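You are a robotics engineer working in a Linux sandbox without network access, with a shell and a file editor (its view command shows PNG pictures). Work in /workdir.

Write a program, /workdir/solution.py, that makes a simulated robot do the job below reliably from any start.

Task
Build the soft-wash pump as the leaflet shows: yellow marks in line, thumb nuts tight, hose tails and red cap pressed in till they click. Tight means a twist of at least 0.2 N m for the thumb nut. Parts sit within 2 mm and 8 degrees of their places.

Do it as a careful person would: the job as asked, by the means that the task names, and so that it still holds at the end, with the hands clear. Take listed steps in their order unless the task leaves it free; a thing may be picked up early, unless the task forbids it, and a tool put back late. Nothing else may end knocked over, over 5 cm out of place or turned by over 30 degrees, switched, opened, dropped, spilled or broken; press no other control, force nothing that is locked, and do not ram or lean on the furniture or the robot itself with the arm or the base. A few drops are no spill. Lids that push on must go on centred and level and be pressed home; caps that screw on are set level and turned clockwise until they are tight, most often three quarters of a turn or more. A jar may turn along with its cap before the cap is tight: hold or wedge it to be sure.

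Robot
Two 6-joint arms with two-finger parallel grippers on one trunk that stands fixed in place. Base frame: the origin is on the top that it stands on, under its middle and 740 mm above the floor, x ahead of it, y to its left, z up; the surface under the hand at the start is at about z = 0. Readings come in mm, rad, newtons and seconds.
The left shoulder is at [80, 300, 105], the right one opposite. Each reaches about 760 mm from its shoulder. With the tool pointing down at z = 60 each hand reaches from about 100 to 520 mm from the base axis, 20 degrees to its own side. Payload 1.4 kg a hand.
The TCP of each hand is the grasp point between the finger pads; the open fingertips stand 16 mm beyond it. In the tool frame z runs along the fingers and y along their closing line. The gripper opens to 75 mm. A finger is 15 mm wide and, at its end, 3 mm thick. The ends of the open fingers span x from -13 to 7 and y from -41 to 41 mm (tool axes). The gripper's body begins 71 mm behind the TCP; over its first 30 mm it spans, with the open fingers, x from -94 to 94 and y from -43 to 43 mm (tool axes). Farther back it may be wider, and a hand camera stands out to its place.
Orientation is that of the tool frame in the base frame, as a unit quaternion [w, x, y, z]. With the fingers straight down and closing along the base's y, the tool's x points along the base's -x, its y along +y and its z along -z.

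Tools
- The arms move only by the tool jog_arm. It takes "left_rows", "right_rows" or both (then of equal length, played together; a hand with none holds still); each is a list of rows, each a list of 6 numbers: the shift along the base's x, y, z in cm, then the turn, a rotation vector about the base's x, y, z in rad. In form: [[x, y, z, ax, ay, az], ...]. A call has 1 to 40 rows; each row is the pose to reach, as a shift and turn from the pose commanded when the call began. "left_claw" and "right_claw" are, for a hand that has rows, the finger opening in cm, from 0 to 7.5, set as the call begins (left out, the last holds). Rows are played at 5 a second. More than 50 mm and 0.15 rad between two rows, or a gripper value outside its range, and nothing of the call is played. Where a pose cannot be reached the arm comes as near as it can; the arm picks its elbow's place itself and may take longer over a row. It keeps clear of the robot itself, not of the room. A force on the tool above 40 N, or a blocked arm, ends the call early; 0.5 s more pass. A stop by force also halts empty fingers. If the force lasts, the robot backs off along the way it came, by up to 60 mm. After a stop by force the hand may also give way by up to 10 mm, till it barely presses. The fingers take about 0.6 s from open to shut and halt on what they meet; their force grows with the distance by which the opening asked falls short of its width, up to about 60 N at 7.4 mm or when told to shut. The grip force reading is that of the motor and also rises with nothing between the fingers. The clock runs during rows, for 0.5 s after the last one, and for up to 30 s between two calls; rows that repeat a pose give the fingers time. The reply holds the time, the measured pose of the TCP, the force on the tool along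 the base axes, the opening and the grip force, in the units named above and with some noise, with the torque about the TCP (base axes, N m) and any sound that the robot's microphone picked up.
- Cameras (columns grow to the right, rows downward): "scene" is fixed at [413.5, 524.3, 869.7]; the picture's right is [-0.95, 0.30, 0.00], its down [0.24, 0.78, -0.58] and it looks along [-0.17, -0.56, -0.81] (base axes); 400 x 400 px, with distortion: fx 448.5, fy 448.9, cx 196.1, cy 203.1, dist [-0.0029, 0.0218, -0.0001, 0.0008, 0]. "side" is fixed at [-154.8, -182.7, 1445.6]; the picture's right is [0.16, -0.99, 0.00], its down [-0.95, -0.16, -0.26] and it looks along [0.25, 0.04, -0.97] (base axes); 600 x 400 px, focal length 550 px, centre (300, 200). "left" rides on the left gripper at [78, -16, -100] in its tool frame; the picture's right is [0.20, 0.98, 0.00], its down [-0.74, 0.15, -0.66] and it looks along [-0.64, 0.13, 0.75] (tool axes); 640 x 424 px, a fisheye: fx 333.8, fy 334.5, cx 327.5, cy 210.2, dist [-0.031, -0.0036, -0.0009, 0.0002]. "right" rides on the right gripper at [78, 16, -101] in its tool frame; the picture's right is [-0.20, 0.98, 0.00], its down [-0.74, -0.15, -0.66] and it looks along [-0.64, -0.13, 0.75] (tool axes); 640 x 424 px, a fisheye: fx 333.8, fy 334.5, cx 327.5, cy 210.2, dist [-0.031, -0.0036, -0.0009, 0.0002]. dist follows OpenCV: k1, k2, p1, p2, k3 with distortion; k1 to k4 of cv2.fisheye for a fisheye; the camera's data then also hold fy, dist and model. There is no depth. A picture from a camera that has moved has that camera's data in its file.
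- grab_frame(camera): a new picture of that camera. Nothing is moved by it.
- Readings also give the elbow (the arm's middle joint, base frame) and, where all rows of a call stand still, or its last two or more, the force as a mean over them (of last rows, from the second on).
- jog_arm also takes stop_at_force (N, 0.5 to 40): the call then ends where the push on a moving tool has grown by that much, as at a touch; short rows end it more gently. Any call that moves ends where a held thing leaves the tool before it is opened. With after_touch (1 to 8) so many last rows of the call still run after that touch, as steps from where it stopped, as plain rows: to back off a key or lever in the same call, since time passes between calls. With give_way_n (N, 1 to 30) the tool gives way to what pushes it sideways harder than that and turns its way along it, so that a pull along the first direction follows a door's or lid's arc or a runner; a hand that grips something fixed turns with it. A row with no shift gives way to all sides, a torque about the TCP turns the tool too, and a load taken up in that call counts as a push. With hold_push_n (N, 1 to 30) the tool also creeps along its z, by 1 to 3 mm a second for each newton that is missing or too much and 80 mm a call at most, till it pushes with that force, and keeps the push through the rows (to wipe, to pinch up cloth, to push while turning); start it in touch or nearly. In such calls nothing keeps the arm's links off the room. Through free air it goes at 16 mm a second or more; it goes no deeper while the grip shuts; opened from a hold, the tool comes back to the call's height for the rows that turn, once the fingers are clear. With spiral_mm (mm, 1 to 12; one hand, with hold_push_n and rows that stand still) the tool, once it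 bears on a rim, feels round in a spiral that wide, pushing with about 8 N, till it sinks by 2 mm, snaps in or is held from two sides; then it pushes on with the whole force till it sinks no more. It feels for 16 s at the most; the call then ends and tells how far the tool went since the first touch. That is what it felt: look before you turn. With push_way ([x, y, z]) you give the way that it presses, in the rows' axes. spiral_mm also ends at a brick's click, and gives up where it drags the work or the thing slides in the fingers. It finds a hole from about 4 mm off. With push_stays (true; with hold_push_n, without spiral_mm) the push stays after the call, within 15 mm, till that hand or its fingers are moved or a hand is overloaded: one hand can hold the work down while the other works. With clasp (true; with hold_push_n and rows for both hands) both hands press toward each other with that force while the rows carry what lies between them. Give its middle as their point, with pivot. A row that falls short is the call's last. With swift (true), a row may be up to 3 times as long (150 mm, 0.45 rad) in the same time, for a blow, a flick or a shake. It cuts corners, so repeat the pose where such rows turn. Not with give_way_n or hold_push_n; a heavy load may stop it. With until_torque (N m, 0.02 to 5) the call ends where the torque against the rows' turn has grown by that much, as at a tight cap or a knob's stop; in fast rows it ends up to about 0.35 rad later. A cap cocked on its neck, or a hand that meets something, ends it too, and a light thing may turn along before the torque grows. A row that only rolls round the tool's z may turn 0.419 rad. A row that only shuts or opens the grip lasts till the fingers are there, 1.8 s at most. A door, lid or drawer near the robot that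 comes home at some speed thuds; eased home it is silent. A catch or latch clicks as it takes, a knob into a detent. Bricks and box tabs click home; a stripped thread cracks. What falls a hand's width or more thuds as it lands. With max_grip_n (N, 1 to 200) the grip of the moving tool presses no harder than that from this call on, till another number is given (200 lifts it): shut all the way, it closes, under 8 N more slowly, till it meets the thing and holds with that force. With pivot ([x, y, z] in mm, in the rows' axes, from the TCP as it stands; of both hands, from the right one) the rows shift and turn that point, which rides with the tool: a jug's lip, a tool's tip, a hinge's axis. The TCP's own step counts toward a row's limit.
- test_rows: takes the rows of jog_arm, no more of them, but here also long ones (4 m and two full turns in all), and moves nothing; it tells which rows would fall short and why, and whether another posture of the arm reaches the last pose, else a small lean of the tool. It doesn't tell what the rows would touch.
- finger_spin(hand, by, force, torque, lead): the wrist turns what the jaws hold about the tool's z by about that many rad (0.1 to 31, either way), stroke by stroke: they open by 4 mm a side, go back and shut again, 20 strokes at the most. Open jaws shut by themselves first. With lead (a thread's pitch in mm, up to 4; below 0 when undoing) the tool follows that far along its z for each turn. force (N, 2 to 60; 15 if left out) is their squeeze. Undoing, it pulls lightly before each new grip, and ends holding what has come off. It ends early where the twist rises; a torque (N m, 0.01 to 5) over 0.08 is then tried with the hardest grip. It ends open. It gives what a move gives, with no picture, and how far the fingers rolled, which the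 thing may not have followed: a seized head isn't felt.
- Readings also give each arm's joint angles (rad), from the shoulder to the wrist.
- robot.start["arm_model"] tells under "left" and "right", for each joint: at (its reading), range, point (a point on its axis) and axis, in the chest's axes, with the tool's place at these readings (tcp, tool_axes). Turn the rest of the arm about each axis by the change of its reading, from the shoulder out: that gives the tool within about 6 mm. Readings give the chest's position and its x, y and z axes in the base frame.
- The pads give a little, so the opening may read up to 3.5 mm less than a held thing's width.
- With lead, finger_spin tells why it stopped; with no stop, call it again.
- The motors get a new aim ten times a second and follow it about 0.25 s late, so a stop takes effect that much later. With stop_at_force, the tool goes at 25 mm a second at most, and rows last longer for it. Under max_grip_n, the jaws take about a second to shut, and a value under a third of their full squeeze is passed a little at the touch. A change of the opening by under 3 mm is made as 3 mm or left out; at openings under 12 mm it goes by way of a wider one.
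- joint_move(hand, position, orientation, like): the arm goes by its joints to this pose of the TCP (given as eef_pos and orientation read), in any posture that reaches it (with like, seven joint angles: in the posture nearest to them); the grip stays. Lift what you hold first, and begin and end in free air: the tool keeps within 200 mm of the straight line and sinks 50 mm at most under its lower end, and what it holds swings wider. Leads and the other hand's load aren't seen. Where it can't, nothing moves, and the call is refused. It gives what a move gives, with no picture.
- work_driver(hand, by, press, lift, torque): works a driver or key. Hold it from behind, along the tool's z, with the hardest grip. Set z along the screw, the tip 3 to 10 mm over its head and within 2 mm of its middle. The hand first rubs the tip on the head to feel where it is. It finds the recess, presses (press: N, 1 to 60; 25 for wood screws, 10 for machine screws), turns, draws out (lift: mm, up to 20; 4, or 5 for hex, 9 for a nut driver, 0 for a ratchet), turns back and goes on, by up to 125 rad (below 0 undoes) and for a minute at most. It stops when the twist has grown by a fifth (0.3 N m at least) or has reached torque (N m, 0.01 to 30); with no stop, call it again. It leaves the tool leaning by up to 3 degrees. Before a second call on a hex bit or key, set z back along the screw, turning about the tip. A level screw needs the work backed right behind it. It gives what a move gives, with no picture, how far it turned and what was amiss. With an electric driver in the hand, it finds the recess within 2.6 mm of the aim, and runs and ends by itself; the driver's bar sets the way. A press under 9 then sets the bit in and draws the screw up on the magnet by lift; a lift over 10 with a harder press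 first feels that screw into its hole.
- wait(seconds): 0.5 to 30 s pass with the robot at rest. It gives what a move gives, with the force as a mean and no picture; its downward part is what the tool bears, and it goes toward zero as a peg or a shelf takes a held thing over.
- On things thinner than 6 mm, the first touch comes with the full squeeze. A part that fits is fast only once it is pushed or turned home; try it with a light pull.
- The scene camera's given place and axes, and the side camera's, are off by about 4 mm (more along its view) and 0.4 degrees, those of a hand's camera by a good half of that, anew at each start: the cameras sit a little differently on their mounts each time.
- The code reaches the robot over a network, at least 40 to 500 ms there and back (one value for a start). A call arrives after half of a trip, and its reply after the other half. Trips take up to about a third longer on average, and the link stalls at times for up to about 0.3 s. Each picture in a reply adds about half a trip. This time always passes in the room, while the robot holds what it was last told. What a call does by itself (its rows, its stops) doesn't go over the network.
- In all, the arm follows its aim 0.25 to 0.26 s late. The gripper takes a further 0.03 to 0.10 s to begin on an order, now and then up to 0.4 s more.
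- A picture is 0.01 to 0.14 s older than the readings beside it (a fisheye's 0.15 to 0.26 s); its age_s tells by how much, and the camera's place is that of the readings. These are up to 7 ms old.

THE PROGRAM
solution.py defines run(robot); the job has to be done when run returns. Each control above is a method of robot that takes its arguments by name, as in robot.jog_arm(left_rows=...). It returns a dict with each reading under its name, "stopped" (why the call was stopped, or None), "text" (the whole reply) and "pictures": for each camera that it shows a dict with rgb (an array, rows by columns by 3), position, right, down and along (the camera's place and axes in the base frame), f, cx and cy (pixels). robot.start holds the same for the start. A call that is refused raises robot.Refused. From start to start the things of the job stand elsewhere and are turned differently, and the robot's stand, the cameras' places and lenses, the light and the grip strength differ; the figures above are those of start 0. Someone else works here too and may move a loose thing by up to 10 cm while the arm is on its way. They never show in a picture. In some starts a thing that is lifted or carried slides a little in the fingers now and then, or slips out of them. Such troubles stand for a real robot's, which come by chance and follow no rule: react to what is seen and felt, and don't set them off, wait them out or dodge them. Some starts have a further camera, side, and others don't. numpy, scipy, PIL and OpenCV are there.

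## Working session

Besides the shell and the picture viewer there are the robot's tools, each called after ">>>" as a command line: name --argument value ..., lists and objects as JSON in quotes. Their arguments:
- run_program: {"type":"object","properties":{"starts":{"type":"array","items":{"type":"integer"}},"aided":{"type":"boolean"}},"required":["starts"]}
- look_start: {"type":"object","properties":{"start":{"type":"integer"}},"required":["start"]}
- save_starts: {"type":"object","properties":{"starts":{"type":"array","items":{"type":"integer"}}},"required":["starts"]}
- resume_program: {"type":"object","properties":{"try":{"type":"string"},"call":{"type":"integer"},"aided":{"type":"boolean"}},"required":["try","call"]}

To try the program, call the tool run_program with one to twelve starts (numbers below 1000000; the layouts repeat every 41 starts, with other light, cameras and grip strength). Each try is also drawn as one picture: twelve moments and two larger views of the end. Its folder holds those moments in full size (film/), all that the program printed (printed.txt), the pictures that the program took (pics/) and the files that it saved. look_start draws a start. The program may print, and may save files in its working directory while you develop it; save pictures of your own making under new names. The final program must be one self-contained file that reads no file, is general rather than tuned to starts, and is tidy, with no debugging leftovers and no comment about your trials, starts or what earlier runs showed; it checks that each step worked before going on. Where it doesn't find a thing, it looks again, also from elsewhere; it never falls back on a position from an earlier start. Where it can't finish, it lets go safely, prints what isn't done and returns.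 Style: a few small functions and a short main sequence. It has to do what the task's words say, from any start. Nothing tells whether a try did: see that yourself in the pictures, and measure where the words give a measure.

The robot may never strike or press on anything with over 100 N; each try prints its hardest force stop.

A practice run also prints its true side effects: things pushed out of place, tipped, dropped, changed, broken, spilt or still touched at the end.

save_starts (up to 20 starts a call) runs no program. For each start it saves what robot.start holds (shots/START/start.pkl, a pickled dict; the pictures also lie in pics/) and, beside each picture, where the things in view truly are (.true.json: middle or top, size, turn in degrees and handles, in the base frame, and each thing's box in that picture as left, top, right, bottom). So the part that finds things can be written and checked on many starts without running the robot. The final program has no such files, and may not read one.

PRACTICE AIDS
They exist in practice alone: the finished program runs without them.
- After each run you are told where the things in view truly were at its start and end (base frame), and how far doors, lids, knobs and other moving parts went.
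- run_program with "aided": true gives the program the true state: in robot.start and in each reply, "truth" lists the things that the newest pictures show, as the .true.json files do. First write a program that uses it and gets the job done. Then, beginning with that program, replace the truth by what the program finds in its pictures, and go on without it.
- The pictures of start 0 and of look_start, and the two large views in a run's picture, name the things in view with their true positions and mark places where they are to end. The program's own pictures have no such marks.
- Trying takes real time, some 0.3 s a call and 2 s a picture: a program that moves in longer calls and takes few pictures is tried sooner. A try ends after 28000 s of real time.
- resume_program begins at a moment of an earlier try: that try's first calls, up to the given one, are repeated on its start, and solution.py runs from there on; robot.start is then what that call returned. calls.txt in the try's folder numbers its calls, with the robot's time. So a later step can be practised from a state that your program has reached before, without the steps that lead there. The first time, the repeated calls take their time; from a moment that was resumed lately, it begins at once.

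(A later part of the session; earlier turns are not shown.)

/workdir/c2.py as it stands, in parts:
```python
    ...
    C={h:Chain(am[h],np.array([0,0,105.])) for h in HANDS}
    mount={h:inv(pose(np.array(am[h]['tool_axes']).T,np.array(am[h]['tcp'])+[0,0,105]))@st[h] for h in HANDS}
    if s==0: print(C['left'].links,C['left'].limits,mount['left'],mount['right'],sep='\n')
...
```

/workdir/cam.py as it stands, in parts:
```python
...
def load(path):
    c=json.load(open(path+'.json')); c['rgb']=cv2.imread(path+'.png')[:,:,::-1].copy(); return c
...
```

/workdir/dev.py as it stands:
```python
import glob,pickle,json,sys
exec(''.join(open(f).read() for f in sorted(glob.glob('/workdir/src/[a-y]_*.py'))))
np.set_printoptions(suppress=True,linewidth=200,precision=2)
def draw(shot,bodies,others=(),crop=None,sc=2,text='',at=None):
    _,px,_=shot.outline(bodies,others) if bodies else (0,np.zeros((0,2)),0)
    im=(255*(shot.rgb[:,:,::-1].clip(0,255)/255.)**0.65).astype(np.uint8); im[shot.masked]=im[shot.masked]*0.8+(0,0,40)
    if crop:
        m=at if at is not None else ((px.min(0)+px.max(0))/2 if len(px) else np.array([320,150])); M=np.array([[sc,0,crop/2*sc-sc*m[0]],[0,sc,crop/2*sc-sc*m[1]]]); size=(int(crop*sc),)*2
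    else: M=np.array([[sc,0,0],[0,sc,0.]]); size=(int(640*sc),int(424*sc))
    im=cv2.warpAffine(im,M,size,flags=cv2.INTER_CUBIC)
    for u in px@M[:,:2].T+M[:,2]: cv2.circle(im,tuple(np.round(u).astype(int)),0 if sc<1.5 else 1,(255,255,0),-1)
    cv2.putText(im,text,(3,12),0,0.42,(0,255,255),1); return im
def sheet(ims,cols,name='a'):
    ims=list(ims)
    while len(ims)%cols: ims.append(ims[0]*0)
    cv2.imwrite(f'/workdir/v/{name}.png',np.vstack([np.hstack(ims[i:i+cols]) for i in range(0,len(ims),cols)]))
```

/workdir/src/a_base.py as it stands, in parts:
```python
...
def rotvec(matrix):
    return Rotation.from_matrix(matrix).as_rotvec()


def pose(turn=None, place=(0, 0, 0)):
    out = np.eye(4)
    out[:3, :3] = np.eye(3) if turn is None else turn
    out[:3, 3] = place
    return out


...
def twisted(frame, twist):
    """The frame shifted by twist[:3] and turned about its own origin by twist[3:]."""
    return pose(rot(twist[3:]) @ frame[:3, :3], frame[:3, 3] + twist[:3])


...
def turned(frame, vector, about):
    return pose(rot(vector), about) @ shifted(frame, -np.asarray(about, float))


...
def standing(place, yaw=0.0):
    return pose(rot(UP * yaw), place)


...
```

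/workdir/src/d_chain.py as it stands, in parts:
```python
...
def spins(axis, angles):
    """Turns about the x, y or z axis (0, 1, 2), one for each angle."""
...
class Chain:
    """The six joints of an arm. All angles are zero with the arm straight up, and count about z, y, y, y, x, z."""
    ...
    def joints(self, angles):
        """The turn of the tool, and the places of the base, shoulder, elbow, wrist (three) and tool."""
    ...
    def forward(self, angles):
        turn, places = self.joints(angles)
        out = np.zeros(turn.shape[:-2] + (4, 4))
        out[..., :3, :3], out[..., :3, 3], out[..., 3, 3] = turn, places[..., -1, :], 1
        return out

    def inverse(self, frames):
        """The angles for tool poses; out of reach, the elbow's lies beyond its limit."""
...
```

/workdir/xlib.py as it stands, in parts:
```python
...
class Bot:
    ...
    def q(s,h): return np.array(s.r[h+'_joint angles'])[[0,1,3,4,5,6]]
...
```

```bash
cd /workdir; cat > c3.py <<'E'
from dev import *
D=pickle.load(open('c1.pkl','rb'))
TR={'motor':(356,-115,102,0),'housing':(132,-71,0,np.radians(72)),'dia':(184,131,0,np.radians(58)),'vplate':(419,39,0,np.radians(10)),'cover':(357,222,0,np.radians(113))}
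names=list(TR)
def levers(C,q):
    R,P=C.joints(q); com=P[4]+R@[0,0,60.]
    ay=spins(2,q[0])@[0,1,0.]; ax=spins(2,q[0])@spins(1,q[1:4].sum())@[1,0,0.]
    t=lambda a,p,c:np.cross(c-p,-UP)@a
    return np.array([0,t(ay,P[1],com)/400+0.8*t(ay,P[1],P[3])/400+0.8*t(ay,P[1],P[2])/400,t(ay,P[2],com)/300+0.8*t(ay,P[2],P[3])/300,t(ay,P[3],com)/130,t(ax,P[4],com)/60,t(R[:,2],P[4],P[6])/44])
G={'o':(0,6,.06),'c':(6,12,[2]*3+[.005]*3),'g':(12,18,.02),'t':(18,21,5),'r':(21,24,.02),'l':(24,28,3)}
for s,(am,obs,st) in D.items():
    C={h:Chain(am[h],np.array([0,0,105.])) for h in HANDS}; L0={h:C[h].links.copy() for h in HANDS}
    mount={h:inv(pose(np.array(am[h]['tool_axes']).T,np.array(am[h]['tcp'])+[0,0,105]))@st[h] for h in HANDS}
    obs=[o for o in obs if o['share']>0.6]; S={}
    for h in HANDS:
        oo=[o for o in obs if o['h']==h]; a=C[h].inverse(np.array([o['read']@inv(mount[h]) for o in oo]))
        S[h]=(a,np.array([levers(C[h],q) for q in a]),np.array([o['rel'] for o in oo]),np.array([names.index(o['name']) for o in oo]))
    for use in ('oct','ocr','ocl','octr','ocgt','ocgr','ocgtr','ocgtrl'):
        m=np.zeros(28); pr=np.ones(28)
        for k,(i,j,p) in G.items(): m[i:j]=k in use; pr[i:j]=p
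        def errs(x):
            O=np.array([standing(v[:3],v[3]) for v in np.array(list(TR.values()))+x[56:].reshape(-1,4)]); E=[]
            for i,h in enumerate(HANDS):
                a=x[28*i:28*i+28]*m; q,lev,rel,k=S[h]; C[h].links=L0[h].copy(); C[h].links[[1,2,3,5],2]+=a[24:28]
                T=turned(pose(None,a[18:21]),a[21:24],C[h].base)@C[h].forward(q+a[:6]+a[12:18]*lev)@twisted(mount[h],a[6:12])@rel
                E.append(np.c_[T[:,:3,3]-O[k,:3,3],rotvec(T[:,:3,:3]@O[k,:3,:3].transpose(0,2,1))])
            return E
        pri=np.r_[pr,pr,[30,30,10,.1],np.tile([.4,.4,.05,.005],4)]
        x=least_squares(lambda x:np.r_[(np.vstack(errs(x))/[.5,.5,.5,.004,.004,.004]).ravel(),x/pri],np.zeros(76),x_scale=pri,loss='soft_l1').x
        print(s,use.ljust(6),*[(e.std(0)*[1,1,1,57,57,57]) for e in errs(x)],'motor',np.array(TR['motor'])+x[56:60])
        if use in('ocgtr',):
            for i,h in enumerate(HANDS):
                a=x[28*i:28*i+28]; print('     ',h,'off',(a[:6]*1000).round(),'cam',(a[6:12]*[1,1,1,1000,1000,1000]).round(1),'sag',(a[12:18]*1000).round(),'base',a[18:21].round(1),(a[21:24]*1000).round())
E
time python3 c3.py
```

```text
0 oct    [0.53 0.61 0.95 0.56 0.38 0.2 ] [0.49 0.75 2.24 0.44 0.36 0.28] motor [ 357.95 -115.5   101.67    0.  ]
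0 ocr    [0.53 0.61 0.61 0.51 0.37 0.19] [0.45 0.42 0.73 0.39 0.29 0.24] motor [ 351.04 -124.38  101.27   -0.02]
0 ocl    [0.71 0.69 0.98 0.58 0.38 0.2 ] [0.62 1.07 1.01 0.45 0.42 0.28] motor [ 356.26 -119.75  101.75   -0.01]
0 octr   [0.51 0.61 0.61 0.52 0.36 0.19] [0.45 0.38 0.38 0.3  0.24 0.23] motor [ 355.8  -115.42  101.49    0.  ]
0 ocgt   [0.42 0.59 0.69 0.47 0.34 0.18] [0.63 0.86 1.01 0.26 0.37 0.26] motor [ 357.21 -114.1   102.3    -0.  ]
0 ocgr   [0.54 0.61 0.58 0.45 0.35 0.19] [0.62 0.45 0.49 0.53 0.26 0.23] motor [ 351.59 -121.8   101.5    -0.02]
0 ocgtr  [0.42 0.59 0.52 0.44 0.34 0.18] [0.42 0.4  0.36 0.27 0.2  0.24] motor [ 356.38 -114.66  101.83    0.  ]
      left off [  2.  -8. -18. -14.  -5. -41.] cam [-4.  -0.5  4.9 -2.8  2.4  0.3] sag [ 0.  8. 12.  3. 13. -0.] base [-3.3 -0.4 -1.5] [  1. -11.   0.]
      right off [  6.  14.  -2.  50.  29. -40.] cam [-0.6 -0.8 -0.2 -0.3 -3.5  0.3] sag [ 0.  1.  5.  2. 10.  1.] base [14.1  4.8 -0.2] [ -9. -19.   1.]
0 ocgtrl [0.42 0.59 0.53 0.43 0.34 0.18] [0.43 0.42 0.31 0.26 0.2  0.24] motor [ 356.62 -114.95  101.75    0.  ]
41 oct    [0.57 0.52 1.5  0.42 0.21 0.23] [0.62 0.56 1.93 0.4  0.2  0.31] motor [ 357.39 -116.4   100.22    0.  ]
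41 ocr    [0.46 0.5  0.57 0.38 0.18 0.21] [0.73 0.43 0.74 0.23 0.21 0.25] motor [ 349.07 -125.42  101.87   -0.03]
41 ocl    [0.66 0.71 1.38 0.41 0.2  0.23] [1.5  0.94 1.25 0.39 0.2  0.3 ] motor [ 353.81 -122.57  101.02   -0.02]
41 octr   [0.44 0.54 0.49 0.37 0.15 0.21] [0.52 0.43 0.5  0.14 0.17 0.24] motor [ 355.44 -115.29  101.77    0.  ]
41 ocgt   [0.46 0.48 1.25 0.35 0.15 0.22] [0.69 0.54 1.41 0.25 0.27 0.29] motor [ 356.6  -115.12  100.79    0.  ]
41 ocgr   [0.46 0.52 0.44 0.31 0.15 0.21] [0.83 0.4  0.56 0.27 0.2  0.22] motor [ 348.78 -124.08  102.05   -0.03]
41 ocgtr  [0.39 0.49 0.41 0.3  0.14 0.21] [0.45 0.32 0.49 0.12 0.15 0.21] motor [ 355.29 -114.76  101.7     0.  ]
      left off [ -0.  -6. -19. -12.  -6. -37.] cam [ 1.7 -1.  -1.4 -7.1  3.9  0.3] sag [0. 6. 9. 6. 9. 1.] base [-3.8  1.9 -2.1] [ 4. -9. -0.]
      right off [  6.  14.  -9.  58.  28. -39.] cam [-4.5 -2.3  1.1 -1.6 -2.5  0.7] sag [ 0.  1.  5.  2. 12. -1.] base [15.8  3.7 -2.6] [ -6. -22.   1.]
41 ocgtrl [0.39 0.48 0.42 0.3  0.14 0.21] [0.43 0.34 0.46 0.1  0.15 0.21] motor [ 355.47 -115.11  102.04    0.  ]
82 oct    [0.63 0.59 1.47 0.32 0.31 0.22] [0.69 0.67 1.59 0.48 0.24 0.26] motor [ 358.03 -116.77  100.02    0.  ]
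82 ocr    [0.57 0.54 0.84 0.23 0.29 0.19] [0.64 0.54 0.73 0.24 0.19 0.2 ] motor [ 348.67 -125.43  101.96   -0.03]
82 ocl    [0.66 0.69 1.32 0.31 0.28 0.22] [1.36 1.01 1.07 0.48 0.25 0.25] motor [ 353.68 -122.57  100.67   -0.02]
82 octr   [0.53 0.62 0.79 0.23 0.26 0.19] [0.57 0.46 0.5  0.16 0.17 0.19] motor [ 355.92 -115.24  101.92    0.  ]
82 ocgt   [0.58 0.55 1.3  0.31 0.2  0.19] [0.83 0.68 1.09 0.31 0.3  0.26] motor [ 357.43 -115.64  100.49   -0.  ]
82 ocgr   [0.54 0.56 0.73 0.22 0.22 0.18] [0.75 0.53 0.57 0.29 0.17 0.18] motor [ 349.17 -123.82  102.     -0.03]
82 ocgtr  [0.5  0.57 0.71 0.19 0.21 0.17] [0.54 0.45 0.46 0.15 0.16 0.17] motor [ 356.09 -114.99  101.77   -0.  ]
      left off [ -1.  -7. -22. -16.  -7. -34.] cam [-4.1  1.   0.3 -1.4  2.6 -0.7] sag [ 0.  7. 14.  3. 14.  1.] base [-3.8  1.3 -1.2] [  2. -10.  -0.]
      right off [  6.  21.  -7.  53.  28. -36.] cam [-3.  -2.   0.7 -7.  -5.5  0.7] sag [-0. -0.  5.  1.  7. -0.] base [15.9  2.7 -1.4] [ -6. -22.   1.]
82 ocgtrl [0.5  0.53 0.7  0.19 0.19 0.17] [0.53 0.46 0.45 0.15 0.16 0.17] motor [ 356.38 -115.39  101.88    0.  ]
real	0m26.530s
user	0m49.833s
sys	0m0.180s
```

```bash
cd /workdir && ls && cat src/a_base.py src/b_shapes.py
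```

```text
c1.pkl
c1.py
c2.py
c3.py
cam.py
dev.py
fitg.py
g1.py
g2.py
g3.pkl
g3.py
g4.py
g5.py
kin.py
mos.py
pics
runs
shots
solution.py
src
start0
t.py
truth.py
v
xlib.py
"""Builds the soft-wash pump with two soft arms, guided by the hand cameras.

Lengths are in mm, angles in rad. A pose is a 4 x 4 matrix. The frame of a part has its origin in
the middle of the face that goes down in the pump, and z up along its axis.
"""
import itertools

import cv2
import numpy as np
from scipy.optimize import least_squares
from scipy.spatial.transform import Rotation

HANDS = ("left", "right")
UP = np.array([0.0, 0.0, 1.0])
TOOL_DOWN = np.diag([-1.0, 1.0, -1.0])
THIRD = 2 * np.pi / 3


# ---------------------------------------------------------------- geometry

def rot(vector):
    return cv2.Rodrigues(np.array(vector, float))[0]


def rotvec(matrix):
    return Rotation.from_matrix(matrix).as_rotvec()


def pose(turn=None, place=(0, 0, 0)):
    out = np.eye(4)
    out[:3, :3] = np.eye(3) if turn is None else turn
    out[:3, 3] = place
    return out


def inv(frame):
    return pose(frame[:3, :3].T, -frame[:3, 3] @ frame[:3, :3])


def apply(frame, points):
    return np.asarray(points, float) @ frame[:3, :3].T + frame[:3, 3]


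def shifted(frame, by):
    return pose(frame[:3, :3], frame[:3, 3] + by)


def twisted(frame, twist):
    """The frame shifted by twist[:3] and turned about its own origin by twist[3:]."""
    return pose(rot(twist[3:]) @ frame[:3, :3], frame[:3, 3] + twist[:3])


def between(start, end):
    return np.r_[end[:3, 3] - start[:3, 3], rotvec(end[:3, :3] @ start[:3, :3].T)]


def turned(frame, vector, about):
    return pose(rot(vector), about) @ shifted(frame, -np.asarray(about, float))


def unit(vector):
    return vector / (np.linalg.norm(vector, axis=-1, keepdims=True) + 1e-12)


def polar(radius, angle, height=0.0):
    return np.array([radius * np.cos(angle), radius * np.sin(angle), height])


def heading(vector):
    return np.arctan2(vector[1], vector[0])


def wrap(angle, period=2 * np.pi):
    return (angle + period / 2) % period - period / 2


def standing(place, yaw=0.0):
    return pose(rot(UP * yaw), place)


def aligned(frame, axis):
    """The frame turned the shortest way about its origin so that its z lies along the axis."""
    cross = np.cross(frame[:3, 2], axis)
    angle = np.arctan2(np.linalg.norm(cross), frame[:3, 2] @ axis)
    way = unit(cross) if np.linalg.norm(cross) > 1e-9 else frame[:3, 0]
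    return twisted(frame, np.r_[0, 0, 0, way * angle])


def lean(frame):
    return np.arccos(np.clip(frame[2, 2], -1, 1))


# ---------------------------------------------------------------- the parts

class Shape:
    """A body made of upright cylinders (x, y, low, high, radius) with round holes (x, y, height, radius)."""

    def __init__(self, solids, holes=(), bore=0.0):
        self.solids = np.array(solids, float)
        self.bore = bore
        self.radius = (np.hypot(*self.solids[:, :2].T) + self.solids[:, 4]).max()
        self.height = self.solids[:, 3].max()
        rims = [(x, y, z, r) for x, y, low, high, r in solids for z in (low, high)] + list(holes)
        points, tangents = [], []
        for x, y, z, r in rims:
            angles = np.linspace(0, 2 * np.pi, int(12 + 2 * r), endpoint=False)
            points += [polar(r, a, z) + (x, y, 0) for a in angles]
            tangents += [polar(1, a + np.pi / 2) for a in angles]
        self.rims, self.tangents = np.array(points), np.array(tangents)

    def edges(self, eye):
        """Points and directions of the rims and of the outline seen from the eye."""
        points, tangents = [self.rims], [self.tangents]
        for x, y, low, high, r in self.solids:
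            away = eye[:2] - (x, y)
            spread = np.arccos(min(1.0, r / (np.hypot(*away) + 1e-6)))
            count = int(2 + (high - low) / 2)
            rise = np.outer(low + (high - low) * (np.arange(count) + 0.5) / count, UP)
            for side in (-1, 1):
                points.append(polar(r, heading(away) + side * spread) + (x, y, 0) + rise)
                tangents.append(np.tile(UP, (count, 1)))
        return np.vstack(points), np.vstack(tangents)

    def hides(self, eye, points, skin=0.35):
        """Which of the points lie behind or inside the body, seen from the eye."""
        x, y, low, high, r = self.solids.T
        way = points - eye
        way[:, 2] = np.where(np.abs(way[:, 2]) < 1e-6, 1e-6, way[:, 2])
        square = (way[:, :2] ** 2).sum(1)[:, None] + 1e-9
        middle = -(way[:, :1] * (eye[0] - x) + way[:, 1:2] * (eye[1] - y)) / square
        miss = ((eye[0] - x) ** 2 + (eye[1] - y) ** 2) / square - middle ** 2
        half = np.sqrt(np.maximum((r - skin) ** 2 / square - miss, 0))
        ends = (low + skin - eye[2]) / way[:, 2:], (high - skin - eye[2]) / way[:, 2:]
        enter = np.maximum(np.maximum(middle - half, np.minimum(*ends)), 0)
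        leave = np.minimum(np.minimum(middle + half, np.maximum(*ends)), 1)
        hit = enter < leave
        if self.bore:
            free = np.sqrt(np.maximum((self.bore + skin) ** 2 / square - miss, 0))
            hit &= (enter < middle - free) | (leave > middle + free)
        return hit.any(1)

    def distance(self, points):
        x, y, low, high, r = self.solids.T
        out = np.hypot(points[..., :1] - x, points[..., 1:2] - y)
        out = np.maximum(out - r, self.bore - out) if self.bore else out - r
        over = np.maximum(points[..., 2:] - high, low - points[..., 2:])
        return (np.hypot(np.maximum(out, 0), np.maximum(over, 0)) + np.minimum(np.maximum(out, over), 0)).min(-1)


def ring(radius, first, *rest, count=3):
    return [(*polar(radius, first + k * THIRD)[:2], *rest) for k in range(count)]


def stack(*steps):
    """Cylinders on one axis, from (height, radius) pairs going up."""
    tops = np.cumsum([height for height, _ in steps])
    return [(0, 0, top - height, top, radius) for top, (height, radius) in zip(tops, steps)]


STUD_CIRCLE, STUD_TOP = 43.0, 70.5
SHAPES = {
    "motor": Shape([(0, 0, -10, 0, 52), (0, 0, 0, 12.5, 4.9)] + ring(STUD_CIRCLE, 0, 0, STUD_TOP, 2.6)),
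    "housing": Shape(stack((20, 52)), ring(STUD_CIRCLE, 0, 20, 3.25) + [(0, 0, 20, 34), (0, 0, 0, 34)], bore=34),
    "diaphragm": Shape(stack((6, 52), (10, 7.9)), ring(STUD_CIRCLE, 0, 6, 3.3) + ring(25, THIRD / 2, 6, 5.85)),
    "plate": Shape(stack((20, 52), (10, 10.9)),
                   ring(STUD_CIRCLE, 0, 20, 3.3) + ring(25, THIRD / 2, 20, 6.25) + [(0, 0, 30, 6.4)]),
    "cover": Shape(stack((20, 52), (16, 19), (8, 6.9)) + ring(37, -THIRD / 2, 20, 30.5, 9.9, count=2),
                   ring(STUD_CIRCLE, 0, 20, 3.3) + ring(37, -THIRD / 2, 30.5, 5.8, count=2)),
}
```

```bash
cd /workdir && cat src/c_vision.py src/d_chain.py dev.py
```

```text
# ---------------------------------------------------------------- pictures

class Shot:
    """A picture of a hand camera, with the pose from which it was taken."""

    def __init__(self, picture):
        self.rgb = cv2.GaussianBlur(picture["rgb"].astype(np.float32), (0, 0), 0.7)
        self.focal = np.array([picture["f"], picture["fy"]])
        self.centre = np.array([picture["cx"], picture["cy"]])
        self.bend = np.r_[np.array(picture["dist"])[::-1], 1.0]
        axes = np.array([picture["right"], picture["down"], picture["along"]]).T
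        self.read = pose(Rotation.from_matrix(axes).as_matrix(), picture["position"])
        self.frame = self.read
        self.masked = np.zeros(self.rgb.shape[:2], bool)

    def project(self, points):
        local = apply(inv(self.frame), np.atleast_2d(points))
        angle = np.arctan2(np.hypot(local[:, 0], local[:, 1]), local[:, 2])
        angle = np.minimum(angle, 1.5)
        return unit(local[:, :2]) * (angle * np.polyval(self.bend, angle ** 2))[:, None] * self.focal + self.centre

    def rays(self, pixels):
        flat = (np.atleast_2d(pixels) - self.centre) / self.focal
        angle = size = np.hypot(flat[:, 0], flat[:, 1])
        for _ in range(6):
            angle = size / np.polyval(self.bend, angle ** 2)
        return np.c_[unit(flat) * np.sin(angle)[:, None], np.cos(angle)] @ self.frame[:3, :3].T

    def on_level(self, pixels, height):
        rays = self.rays(pixels)
        return self.frame[:3, 3] + rays * ((height - self.frame[2, 3]) / np.minimum(rays[:, 2:], -1e-3))

    def shows(self, pixels):
        rows, columns = self.masked.shape
        column, row = np.round(pixels).astype(int).T
        inside = (column > 2) & (column < columns - 3) & (row > 2) & (row < rows - 3)
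        inside &= np.hypot(*((pixels - self.centre) / self.focal).T) < 0.97
        return inside & ~self.masked[row.clip(0, rows - 1), column.clip(0, columns - 1)]

    def sample(self, pixels, image=None):
        pixels = pixels.astype(np.float32)
        return cv2.remap(self.rgb if image is None else image, pixels[..., 0], pixels[..., 1], cv2.INTER_CUBIC,
                         borderMode=cv2.BORDER_REPLICATE)

    def outline(self, bodies, others=()):
        """The edges of the bodies that are in view: their points, pixels and normals in the picture."""
        eye = self.frame[:3, 3]
        found = [(frame, *shape.edges(apply(inv(frame), eye))) for shape, frame in bodies]
        points = np.vstack([apply(frame, p) for frame, p, _ in found])
        tangents = np.vstack([t @ frame[:3, :3].T for frame, _, t in found])
        pixels = self.project(points)
        seen = self.shows(pixels)
        for group, skin in ((bodies, 0.35), (others, -1.5)):
            for shape, frame in group:
                seen[seen] = ~shape.hides(apply(inv(frame), eye), apply(inv(frame), points[seen]), skin)
        along = unit(self.project(points[seen] + 0.1 * tangents[seen]) - pixels[seen])
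        return points[seen], pixels[seen], along[:, ::-1] * (-1, 1)

    def nearest_edges(self, pixels, normals, reach):
        """Along each normal, the offset to the most likely edge and how strong that edge is."""
        steps = np.arange(-reach - 1, reach + 1.01, 0.5)
        line = pixels[:, None] + steps[:, None] * normals[:, None]
        side = (normals[:, ::-1] * (-1, 1))[:, None]
        profile = sum(self.sample(line + k * side) for k in (-1.2, 0, 1.2)) / 3
        slope = np.linalg.norm(profile[:, 2:] - profile[:, :-2], axis=2)
        before, at, after = slope[:, :-2], slope[:, 1:-1], slope[:, 2:]
        merit = ((at > before) & (at >= after)) * np.minimum(at, 20) * np.exp(-(steps[2:-2] / reach) ** 2)
        best = np.arange(len(pixels)), merit.argmax(1)
        fine = 0.25 * (before - after)[best] / np.minimum((before + after - 2 * at)[best], -1e-6)
        return steps[2:-2][best[1]] + fine.clip(-0.25, 0.25), at[best] * (merit[best] > 0)

    def best_shift(self, pixels, normals, reach, slack=3):
        """The shift of an outline at which it meets the most edges that run its way, and its score."""
        low = np.floor(pixels.min(0)).astype(int) - reach - 4
        size = np.ceil(pixels.max(0)).astype(int) + reach + 5 - low
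        window = cv2.warpAffine(self.rgb, np.c_[np.eye(2), -low], tuple(size), borderMode=cv2.BORDER_REPLICATE)
        dx, dy = (cv2.Sobel(window, -1, *order, scale=0.125) for order in ((1, 0), (0, 1)))
        xx, xy, yy = (dx * dx).sum(2), (dx * dy).sum(2), (dy * dy).sum(2)
        strength, way = np.sqrt(xx + yy), 0.5 * np.arctan2(2 * xy, xx - yy)
        strength = strength / (strength + 4)
        bins = np.round(np.arctan2(normals[:, 1], normals[:, 0]) * 12 / np.pi).astype(int) % 12
        total = np.zeros((2 * reach + 1,) * 2, np.float32)
        for k in np.unique(bins):
            match = strength * np.cos(way - k * np.pi / 12) ** 8
            match = cv2.blur(cv2.dilate(match, np.ones((slack, slack))), (3, 3))
            for column, row in np.round(pixels[bins == k] - low).astype(int):
                total += match[row - reach:row + reach + 1, column - reach:column + reach + 1]
        row, column = np.unravel_index(total.argmax(), total.shape)
        return np.array([column - reach, row - reach]), total.max() / len(pixels)


class Fit:
    """A pose found in pictures, what they tell about it, and the share of edges that were met."""

    def __init__(self, frame, information, share, count):
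        self.frame, self.information, self.share, self.count = frame, information, share, count


def fit_edges(shots, bodies, frame, spread, reaches=(6, 4, 3, 2, 2), others=(), guess=None):
    """Moves the frame, in which the bodies are given, till their edges lie on those of the pictures.

    spread is how far the frame may be from the guess: six standard deviations or an information matrix.
    """
    guess = frame if guess is None else guess
    prior = spread if np.ndim(spread) == 2 else np.diag(np.array(spread, float) ** -2)
    for reach in reaches:
        rows, offsets, strengths = [], [], []
        for shot in shots:
            points, pixels, normals = shot.outline([(shape, frame @ at) for shape, at in bodies], others)
            if len(points):
                offset, strength = shot.nearest_edges(pixels, normals, reach)
                slope = np.stack([((shot.project(points + 0.1 * e) - pixels) * normals).sum(1) * 10
                                  for e in np.eye(3)], 1)
                rows.append(np.c_[slope, np.cross(points - frame[:3, 3], slope)])
                offsets.append(offset)
                strengths.append(strength)
        if sum(map(len, offsets)) < 8:
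            return Fit(frame, np.zeros((6, 6)), 0.0, 0)
        rows, offsets, strengths = np.vstack(rows), np.concatenate(offsets), np.concatenate(strengths)
        step, pull = np.zeros(6), prior @ between(frame, guess)
        for soft in (1.0, 0.6, 0.35, 0.25, 0.25):
            misses = offsets - rows @ step
            weights = np.clip((strengths - 2) / 8, 0, 1) / (1 + (misses / (soft * reach)) ** 2) ** 2
            information = rows.T @ (rows * weights[:, None])
            step = np.linalg.solve(information + prior, rows.T @ (weights * offsets) + pull)
        frame = twisted(frame, step)
    return Fit(frame, information, np.mean((np.abs(misses) < 0.9) & (strengths > 2.5)), len(misses))


def search_edges(shot, bodies, frame, reach, others=(), slack=3):
    """The frame swung about the camera to where the bodies' edges match best, and the score there."""
    _, pixels, normals = shot.outline([(shape, frame @ at) for shape, at in bodies], others)
    if len(pixels) < 8:
        return frame, 0.0
    shift, score = shot.best_shift(pixels, normals, reach, slack)
    old, new = shot.rays([pixels.mean(0), pixels.mean(0) + shift])
    return turned(frame, np.cross(old, new), shot.frame[:3, 3]), score


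# ---------------------------------------------------------------- kinematics

def spins(axis, angles):
    """Turns about the x, y or z axis (0, 1, 2), one for each angle."""
    out = np.zeros(np.shape(angles) + (3, 3))
    i, j = (axis + 1) % 3, (axis + 2) % 3
    out[..., axis, axis] = 1
    out[..., i, i] = out[..., j, j] = np.cos(angles)
    out[..., j, i] = np.sin(angles)
    out[..., i, j] = -out[..., j, i]
    return out


class Chain:
    """The six joints of an arm. All angles are zero with the arm straight up, and count about z, y, y, y, x, z."""

    AXES = (2, 1, 1, 1, 0, 2)

    def __init__(self, model, chest):
        used = [0, 1, 3, 4, 5, 6]
        at, ranges, points, axes = (np.array(model[key], float)[used] for key in ("at", "range", "point", "axis"))
        zero = np.array([0, 0, 0, 0, np.pi / 2, 0])
        moved, joints, signs = np.eye(4), [], []
        for k in range(6):
            joints.append(apply(moved, points[k]) + chest)
            signs.append(np.sign((moved[:3, :3] @ axes[k])[self.AXES[k]]))
            moved = moved @ turned(np.eye(4), unit(axes[k]) * (zero[k] - at[k]), points[k])
        self.limits = np.sort((ranges - zero[:, None]) * np.array(signs)[:, None], axis=1)
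        self.base = joints[0] * (1, 1, 0)
        wrist = np.array([joints[5][0], self.base[1], joints[4][2]])
        path = [self.base, *joints[1:4], wrist, wrist, apply(moved, model["tcp"]) + chest]
        self.links = np.diff(path, axis=0) * (1, 0, 1)

    def joints(self, angles):
        """The turn of the tool, and the places of the base, shoulder, elbow, wrist (three) and tool."""
        angles = np.asarray(angles)
        turn, places = np.eye(3), [np.broadcast_to(self.base, angles.shape[:-1] + (3,))]
        for k, axis in enumerate(self.AXES):
            turn = turn @ spins(axis, angles[..., k])
            places.append(places[-1] + turn @ self.links[k])
        return turn, np.stack(places, -2)

    def forward(self, angles):
        turn, places = self.joints(angles)
        out = np.zeros(turn.shape[:-2] + (4, 4))
        out[..., :3, :3], out[..., :3, 3], out[..., 3, 3] = turn, places[..., -1, :], 1
        return out

    def inverse(self, frames):
        """The angles for tool poses; out of reach, the elbow's lies beyond its limit."""
        wrist = frames[..., :3, 3] - frames[..., :3, :3] @ self.links[5] - self.base
        swing = np.arctan2(wrist[..., 1], wrist[..., 0])
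        local = spins(2, -swing) @ frames[..., :3, :3]
        pitch = np.arctan2(local[..., 0, 2], local[..., 2, 2]) % (2 * np.pi)
        side = -np.arcsin(np.clip(local[..., 1, 2], -1, 1))
        roll = np.arctan2(local[..., 1, 0], local[..., 1, 1])
        out = np.hypot(wrist[..., 0], wrist[..., 1]) - self.links[0, 0] - self.links[3, 2] * np.sin(pitch)
        rise = wrist[..., 2] - self.links[0, 2] - self.links[3, 2] * np.cos(pitch)
        upper, fore = np.linalg.norm(self.links[1:3], axis=1)
        bend = np.arccos(np.clip((out ** 2 + rise ** 2 - upper ** 2 - fore ** 2) / (2 * upper * fore), -1, 1))
        shoulder = np.arctan2(out, rise) - np.arctan2(fore * np.sin(bend), upper + fore * np.cos(bend))
        elbow = np.where(bend > 0, bend - np.arctan2(self.links[2, 0], self.links[2, 2]), -1.0)
        return np.stack([swing, shoulder, elbow, pitch - shoulder - elbow, side, roll], -1)

    def room(self, angles):
        """How far the joint that is nearest to a limit is from it; a straight elbow counts as a limit."""
        low = np.maximum(self.limits[:, 0], [-9, -9, 0.45, -9, -9, -9])
        return np.minimum(angles - low, self.limits[:, 1] - angles).min(-1)

import glob,pickle,json,sys
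exec(''.join(open(f).read() for f in sorted(glob.glob('/workdir/src/[a-y]_*.py'))))
np.set_printoptions(suppress=True,linewidth=200,precision=2)
def draw(shot,bodies,others=(),crop=None,sc=2,text='',at=None):
    _,px,_=shot.outline(bodies,others) if bodies else (0,np.zeros((0,2)),0)
    im=(255*(shot.rgb[:,:,::-1].clip(0,255)/255.)**0.65).astype(np.uint8); im[shot.masked]=im[shot.masked]*0.8+(0,0,40)
    if crop:
        m=at if at is not None else ((px.min(0)+px.max(0))/2 if len(px) else np.array([320,150])); M=np.array([[sc,0,crop/2*sc-sc*m[0]],[0,sc,crop/2*sc-sc*m[1]]]); size=(int(crop*sc),)*2
    else: M=np.array([[sc,0,0],[0,sc,0.]]); size=(int(640*sc),int(424*sc))
    im=cv2.warpAffine(im,M,size,flags=cv2.INTER_CUBIC)
    for u in px@M[:,:2].T+M[:,2]: cv2.circle(im,tuple(np.round(u).astype(int)),0 if sc<1.5 else 1,(255,255,0),-1)
    cv2.putText(im,text,(3,12),0,0.42,(0,255,255),1); return im
def sheet(ims,cols,name='a'):
    ims=list(ims)
    while len(ims)%cols: ims.append(ims[0]*0)
    cv2.imwrite(f'/workdir/v/{name}.png',np.vstack([np.hstack(ims[i:i+cols]) for i in range(0,len(ims),cols)]))
```

```bash
cd /workdir && cat kin.py xlib.py t.py; cat c3.py; cat mos.py truth.py
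```

```text
import numpy as np, pickle
from scipy.spatial.transform import Rotation as Rot
def rv(w): return Rot.from_rotvec(w).as_matrix()
DOWN=np.diag([-1.,1,-1])
def Rz(a): return rv([0,0,a])
def Ry(a): return rv([0,a,0])
def Rx(a): return rv([a,0,0])
class Kin:
    def __init__(s,m,chest=np.array([0,0,105.])):
        k=[0,1,3,4,5,6]
        s.at=np.array(m['at'])[k]; s.lim=np.array(m['range'])[k]; s.pt=np.array(m['point'])[k]+chest
        s.ax=np.array(m['axis'])[k]; s.ax/=np.linalg.norm(s.ax,axis=1)[:,None]
        s.tcp=np.array(m['tcp'])+chest; s.R=np.array(m['tool_axes']).T
    def fk(s,q,full=False):
        R=np.eye(3); t=np.zeros(3); P=[];A=[]
        for i in range(6):
            P.append(R@s.pt[i]+t); A.append(R@s.ax[i])
            Ri=rv(s.ax[i]*(q[i]-s.at[i])); t=t+R@(s.pt[i]-Ri@s.pt[i]); R=R@Ri
        p=R@s.tcp+t
        if full: return p,R@s.R,np.array(P),np.array(A)
        return p,R@s.R
    def ik(s,p,R,q=None):
        q=s.at.copy() if q is None else q.copy()
        for it in range(60):
            p1,R1,P,A=s.fk(q,True)
            e=np.r_[p-p1,200*Rot.from_matrix(R@R1.T).as_rotvec()]
            if np.abs(e).max()<0.02: return q,True
            J=np.vstack([np.cross(A,p1-P).T,200*A.T])
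            d=np.linalg.solve(J.T@J+25*np.eye(6),J.T@e)
            q=q+d*min(1,0.4/np.abs(d).max())
        return q,False
    def margin(s,q): return np.minimum(q-s.lim[:,0],s.lim[:,1]-q)
LOG=[]
class Bot:
    def __init__(s,robot):
        s.robot=robot; s.r=robot.start
        s.K={h:Kin(robot.start['arm_model'][h]) for h in ('left','right')}
        s.cmd={h:s.pose(h) for h in s.K}
        s.qc={h:s.q(h) for h in s.K}
    def pose(s,h):
        q=s.r[h+'_orientation']; return np.array(s.r[h+'_eef_pos']),Rot.from_quat([q[1],q[2],q[3],q[0]]).as_matrix()
    def q(s,h): return np.array(s.r[h+'_joint angles'])[[0,1,3,4,5,6]]
    def rows(s,h,poses,**kw):
        for k in range(0,len(poses),40):
            p0,R0=s.cmd[h]; ch=poses[k:k+40]
            rows=[[float(v) for v in np.r_[(p-p0)/10,Rot.from_matrix(R@R0.T).as_rotvec()]] for p,R in ch]
            s.r=s.robot.jog_arm(**{h+'_rows':rows},**kw); s.cmd[h]=ch[-1]
            bad=False
            for l in s.r['text'].split('\n'):
                if not (l.startswith(('left_','right_','time_s','chest')) or 'joints allow' in l):
                    print('  !',l); bad=bad or 'out of reach' in l or 'now the measured' in l
            if bad:
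                s.cmd[h]=s.pose(h); s.qc[h]=s.q(h); return False
        s.qc[h]=s.K[h].ik(*s.cmd[h],s.q(h))[0]; return True
    def goq(s,h,q,**kw):
        K=s.K[h]; q0=s.qc[h]; n=1
        while True:
            ps=[K.fk(q0+(q-q0)*i/n) for i in range(n+1)]
            if all(np.linalg.norm(a[0]-b[0])<40 and Rot.from_matrix(a[1]@b[1].T).magnitude()<0.13 for a,b in zip(ps,ps[1:])): break
            n+=1
        return s.rows(h,ps[1:]+ps[-1:],**kw)
    def go(s,h,p,R,**kw):
        K=s.K[h]; q,ok=K.ik(np.array(p,float),R,K.at)
        if not ok or K.margin(q).min()<0.01: print('UNREACH',h,p,q.round(2)); return False
        return s.goq(h,q,**kw)
    def az(s,h,p): return np.arctan2(p[1]-(300 if h=='left' else -300),p[0]-60)
    def up(s,h,az=None):
        q=s.qc[h].copy(); q[1:5]=[0.15,1.0,1.3,np.pi/2]; s.goq(h,q)
        if az is not None: q[0]=az*s.K[h].ax[0,2]; s.goq(h,q)
    def view(s,h,P,tilt,yaw,at,spin=0,note=''):
        P=np.array(P,float); R=Rz(s.az(h,P)+yaw)@Ry(-tilt)@DOWN@Rz(spin); p=P-R@np.array(at,float)
        if s.go(h,p,R): s.shot(h,note)
    def shot(s,h,note=''):
        r=s.robot.grab_frame(camera=h); LOG.append(dict(h=h,note=note,q=s.q(h),qc=s.qc[h].copy(),pose=s.pose(h),cmd=s.cmd[h]))
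        LOG[-1]['cam']={k:v for k,v in r['pictures'][h].items()}; return r['pictures'][h]
def run(robot):
    np.set_printoptions(suppress=True,linewidth=200)
    B=Bot(robot); M=np.array([354,-110,100.])
    B.up('left'); B.up('right')
    S=np.array([1,1,-1,1,1,1.]); rng=np.random.default_rng(0)
    def view(h,P,tilt,yaw,at,spin,note,dither=True):
        K=B.K[h]; P=np.array(P,float); R=Rz(B.az(h,P)+yaw)@Ry(-tilt)@DOWN@Rz(spin); p=P-R@np.array(at,float)
        q,ok=K.ik(p,R)
        if not ok or K.margin(q).min()<0.05: return False
        if note=='motor' and (p[2]<215 or (p+R@[130,0,-150])[2]<215): return False
        if note!='motor' and p[2]<80: return False
        if B.goq(h,q):
            B.rows(h,[K.fk(q+S*.02*(1-i/12)*(-1)**i) for i in range(12)]+[K.fk(q)]*2)
            B.shot(h,note)
        return True
    for h in ('right','left'):
        B.up(h,B.az(h,M)); n=0
        while n<14:
            n+=view(h,M,rng.uniform(.2,.9),rng.uniform(-.7,.7),(rng.uniform(-30,20),rng.uniform(-40,40),rng.uniform(120,190)),rng.uniform(-1.2,1.2),'motor')
        B.up(h)
        for name,P in {'right':[('housing',(132,-71,20)),('vplate',(419,39,20)),('dia',(184,131,6))],'left':[('dia',(184,131,6)),('cover',(357,222,20)),('vplate',(419,39,20)),('housing',(132,-71,20))]}[h]:
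            if h=='right' and name=='vplate': continue
            B.up(h,B.az(h,P)); n=0
            for k in range(200):
                n+=view(h,P,rng.uniform(0,.5),rng.uniform(-.7,.7),(rng.uniform(-20,10),rng.uniform(-20,20),rng.uniform(70,130)),rng.uniform(-1.2,1.2),name)
                if n==4: break
            B.up(h)
        B.up(h,0.3 if h=='left' else -0.3)
    # gripper portraits
    P=np.array([330,-60,300.]); R=Rz(0.7)@Ry(-0.9)@DOWN
    B.go('right',P,R)
    Rl=Rz(-0.85)@Ry(-0.9)@DOWN; C=P+R@[20,0,-70]
    B.go('left',C-Rl@np.array([-80,0,130.]),Rl)
    for spin,claw in ((0,7.5),(0,0),(1.57,7.5),(1.57,2),(-1.57,0)):
        B.go('right',P,R@Rz(spin),right_claw=claw); robot.wait(seconds=1); B.shot('left','grip'); LOG[-1]['other']=B.pose('right'); B.shot('right','self')
    pickle.dump((robot.start,LOG),open('log.pkl','wb'))
from dev import *
D=pickle.load(open('c1.pkl','rb'))
TR={'motor':(356,-115,102,0),'housing':(132,-71,0,np.radians(72)),'dia':(184,131,0,np.radians(58)),'vplate':(419,39,0,np.radians(10)),'cover':(357,222,0,np.radians(113))}
names=list(TR)
def levers(C,q):
    R,P=C.joints(q); com=P[4]+R@[0,0,60.]
    ay=spins(2,q[0])@[0,1,0.]; ax=spins(2,q[0])@spins(1,q[1:4].sum())@[1,0,0.]
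    t=lambda a,p,c:np.cross(c-p,-UP)@a
    return np.array([0,t(ay,P[1],com)/400+0.8*t(ay,P[1],P[3])/400+0.8*t(ay,P[1],P[2])/400,t(ay,P[2],com)/300+0.8*t(ay,P[2],P[3])/300,t(ay,P[3],com)/130,t(ax,P[4],com)/60,t(R[:,2],P[4],P[6])/44])
G={'o':(0,6,.06),'c':(6,12,[2]*3+[.005]*3),'g':(12,18,.02),'t':(18,21,5),'r':(21,24,.02),'l':(24,28,3)}
for s,(am,obs,st) in D.items():
    C={h:Chain(am[h],np.array([0,0,105.])) for h in HANDS}; L0={h:C[h].links.copy() for h in HANDS}
    mount={h:inv(pose(np.array(am[h]['tool_axes']).T,np.array(am[h]['tcp'])+[0,0,105]))@st[h] for h in HANDS}
    obs=[o for o in obs if o['share']>0.6]; S={}
    for h in HANDS:
        oo=[o for o in obs if o['h']==h]; a=C[h].inverse(np.array([o['read']@inv(mount[h]) for o in oo]))
        S[h]=(a,np.array([levers(C[h],q) for q in a]),np.array([o['rel'] for o in oo]),np.array([names.index(o['name']) for o in oo]))
    for use in ('oct','ocr','ocl','octr','ocgt','ocgr','ocgtr','ocgtrl'):
        m=np.zeros(28); pr=np.ones(28)
        for k,(i,j,p) in G.items(): m[i:j]=k in use; pr[i:j]=p
        def errs(x):
            O=np.array([standing(v[:3],v[3]) for v in np.array(list(TR.values()))+x[56:].reshape(-1,4)]); E=[]
            for i,h in enumerate(HANDS):
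                a=x[28*i:28*i+28]*m; q,lev,rel,k=S[h]; C[h].links=L0[h].copy(); C[h].links[[1,2,3,5],2]+=a[24:28]
                T=turned(pose(None,a[18:21]),a[21:24],C[h].base)@C[h].forward(q+a[:6]+a[12:18]*lev)@twisted(mount[h],a[6:12])@rel
                E.append(np.c_[T[:,:3,3]-O[k,:3,3],rotvec(T[:,:3,:3]@O[k,:3,:3].transpose(0,2,1))])
            return E
        pri=np.r_[pr,pr,[30,30,10,.1],np.tile([.4,.4,.05,.005],4)]
        x=least_squares(lambda x:np.r_[(np.vstack(errs(x))/[.5,.5,.5,.004,.004,.004]).ravel(),x/pri],np.zeros(76),x_scale=pri,loss='soft_l1').x
        print(s,use.ljust(6),*[(e.std(0)*[1,1,1,57,57,57]) for e in errs(x)],'motor',np.array(TR['motor'])+x[56:60])
        if use in('ocgtr',):
            for i,h in enumerate(HANDS):
                a=x[28*i:28*i+28]; print('     ',h,'off',(a[:6]*1000).round(),'cam',(a[6:12]*[1,1,1,1000,1000,1000]).round(1),'sag',(a[12:18]*1000).round(),'base',a[18:21].round(1),(a[21:24]*1000).round())
import sys,cv2,numpy as np,glob
# mos.py run out cols scale crop(x0,y0,x1,y1|-) ids...
run,out,cols,sc,crop=sys.argv[1:6]; cols=int(cols); sc=float(sc)
d=glob.glob(f'/workdir/runs/{run}*')[0]
ims=[]
for i in sys.argv[6:]:
    f=glob.glob(f'{d}/pics/{int(i):03d}_*.png')[0]; im=cv2.imread(f)
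    if im.shape[:2]!=(424,640):
        t=np.zeros((424,640,3),np.uint8); t[:im.shape[0],:im.shape[1]]=im[:424,:640]; im=t
    if crop!='-':
        x0,y0,x1,y1=map(int,crop.split(',')); im=im[y0:y1,x0:x1]
    im=(255*(im/255.)**0.7).astype(np.uint8)
    im=cv2.resize(im,None,fx=sc,fy=sc,interpolation=cv2.INTER_CUBIC); cv2.putText(im,str(i),(3,14),0,0.5,(255,255,0),1); ims.append(im)
while len(ims)%cols: ims.append(ims[0]*0)
cv2.imwrite(f'/workdir/v/{out}.png',np.vstack([np.hstack(ims[i:i+cols]) for i in range(0,len(ims),cols)]))
import json,glob
def things(i):
    out=[]
    for f in sorted(glob.glob(f'/workdir/shots/{i}/pics/*.true.json')):
        for t in json.load(open(f))['things']:
            if not any(o['name']==t['name'] and o.get('centre')==t.get('centre') for o in out): out.append(t)
    return out
```

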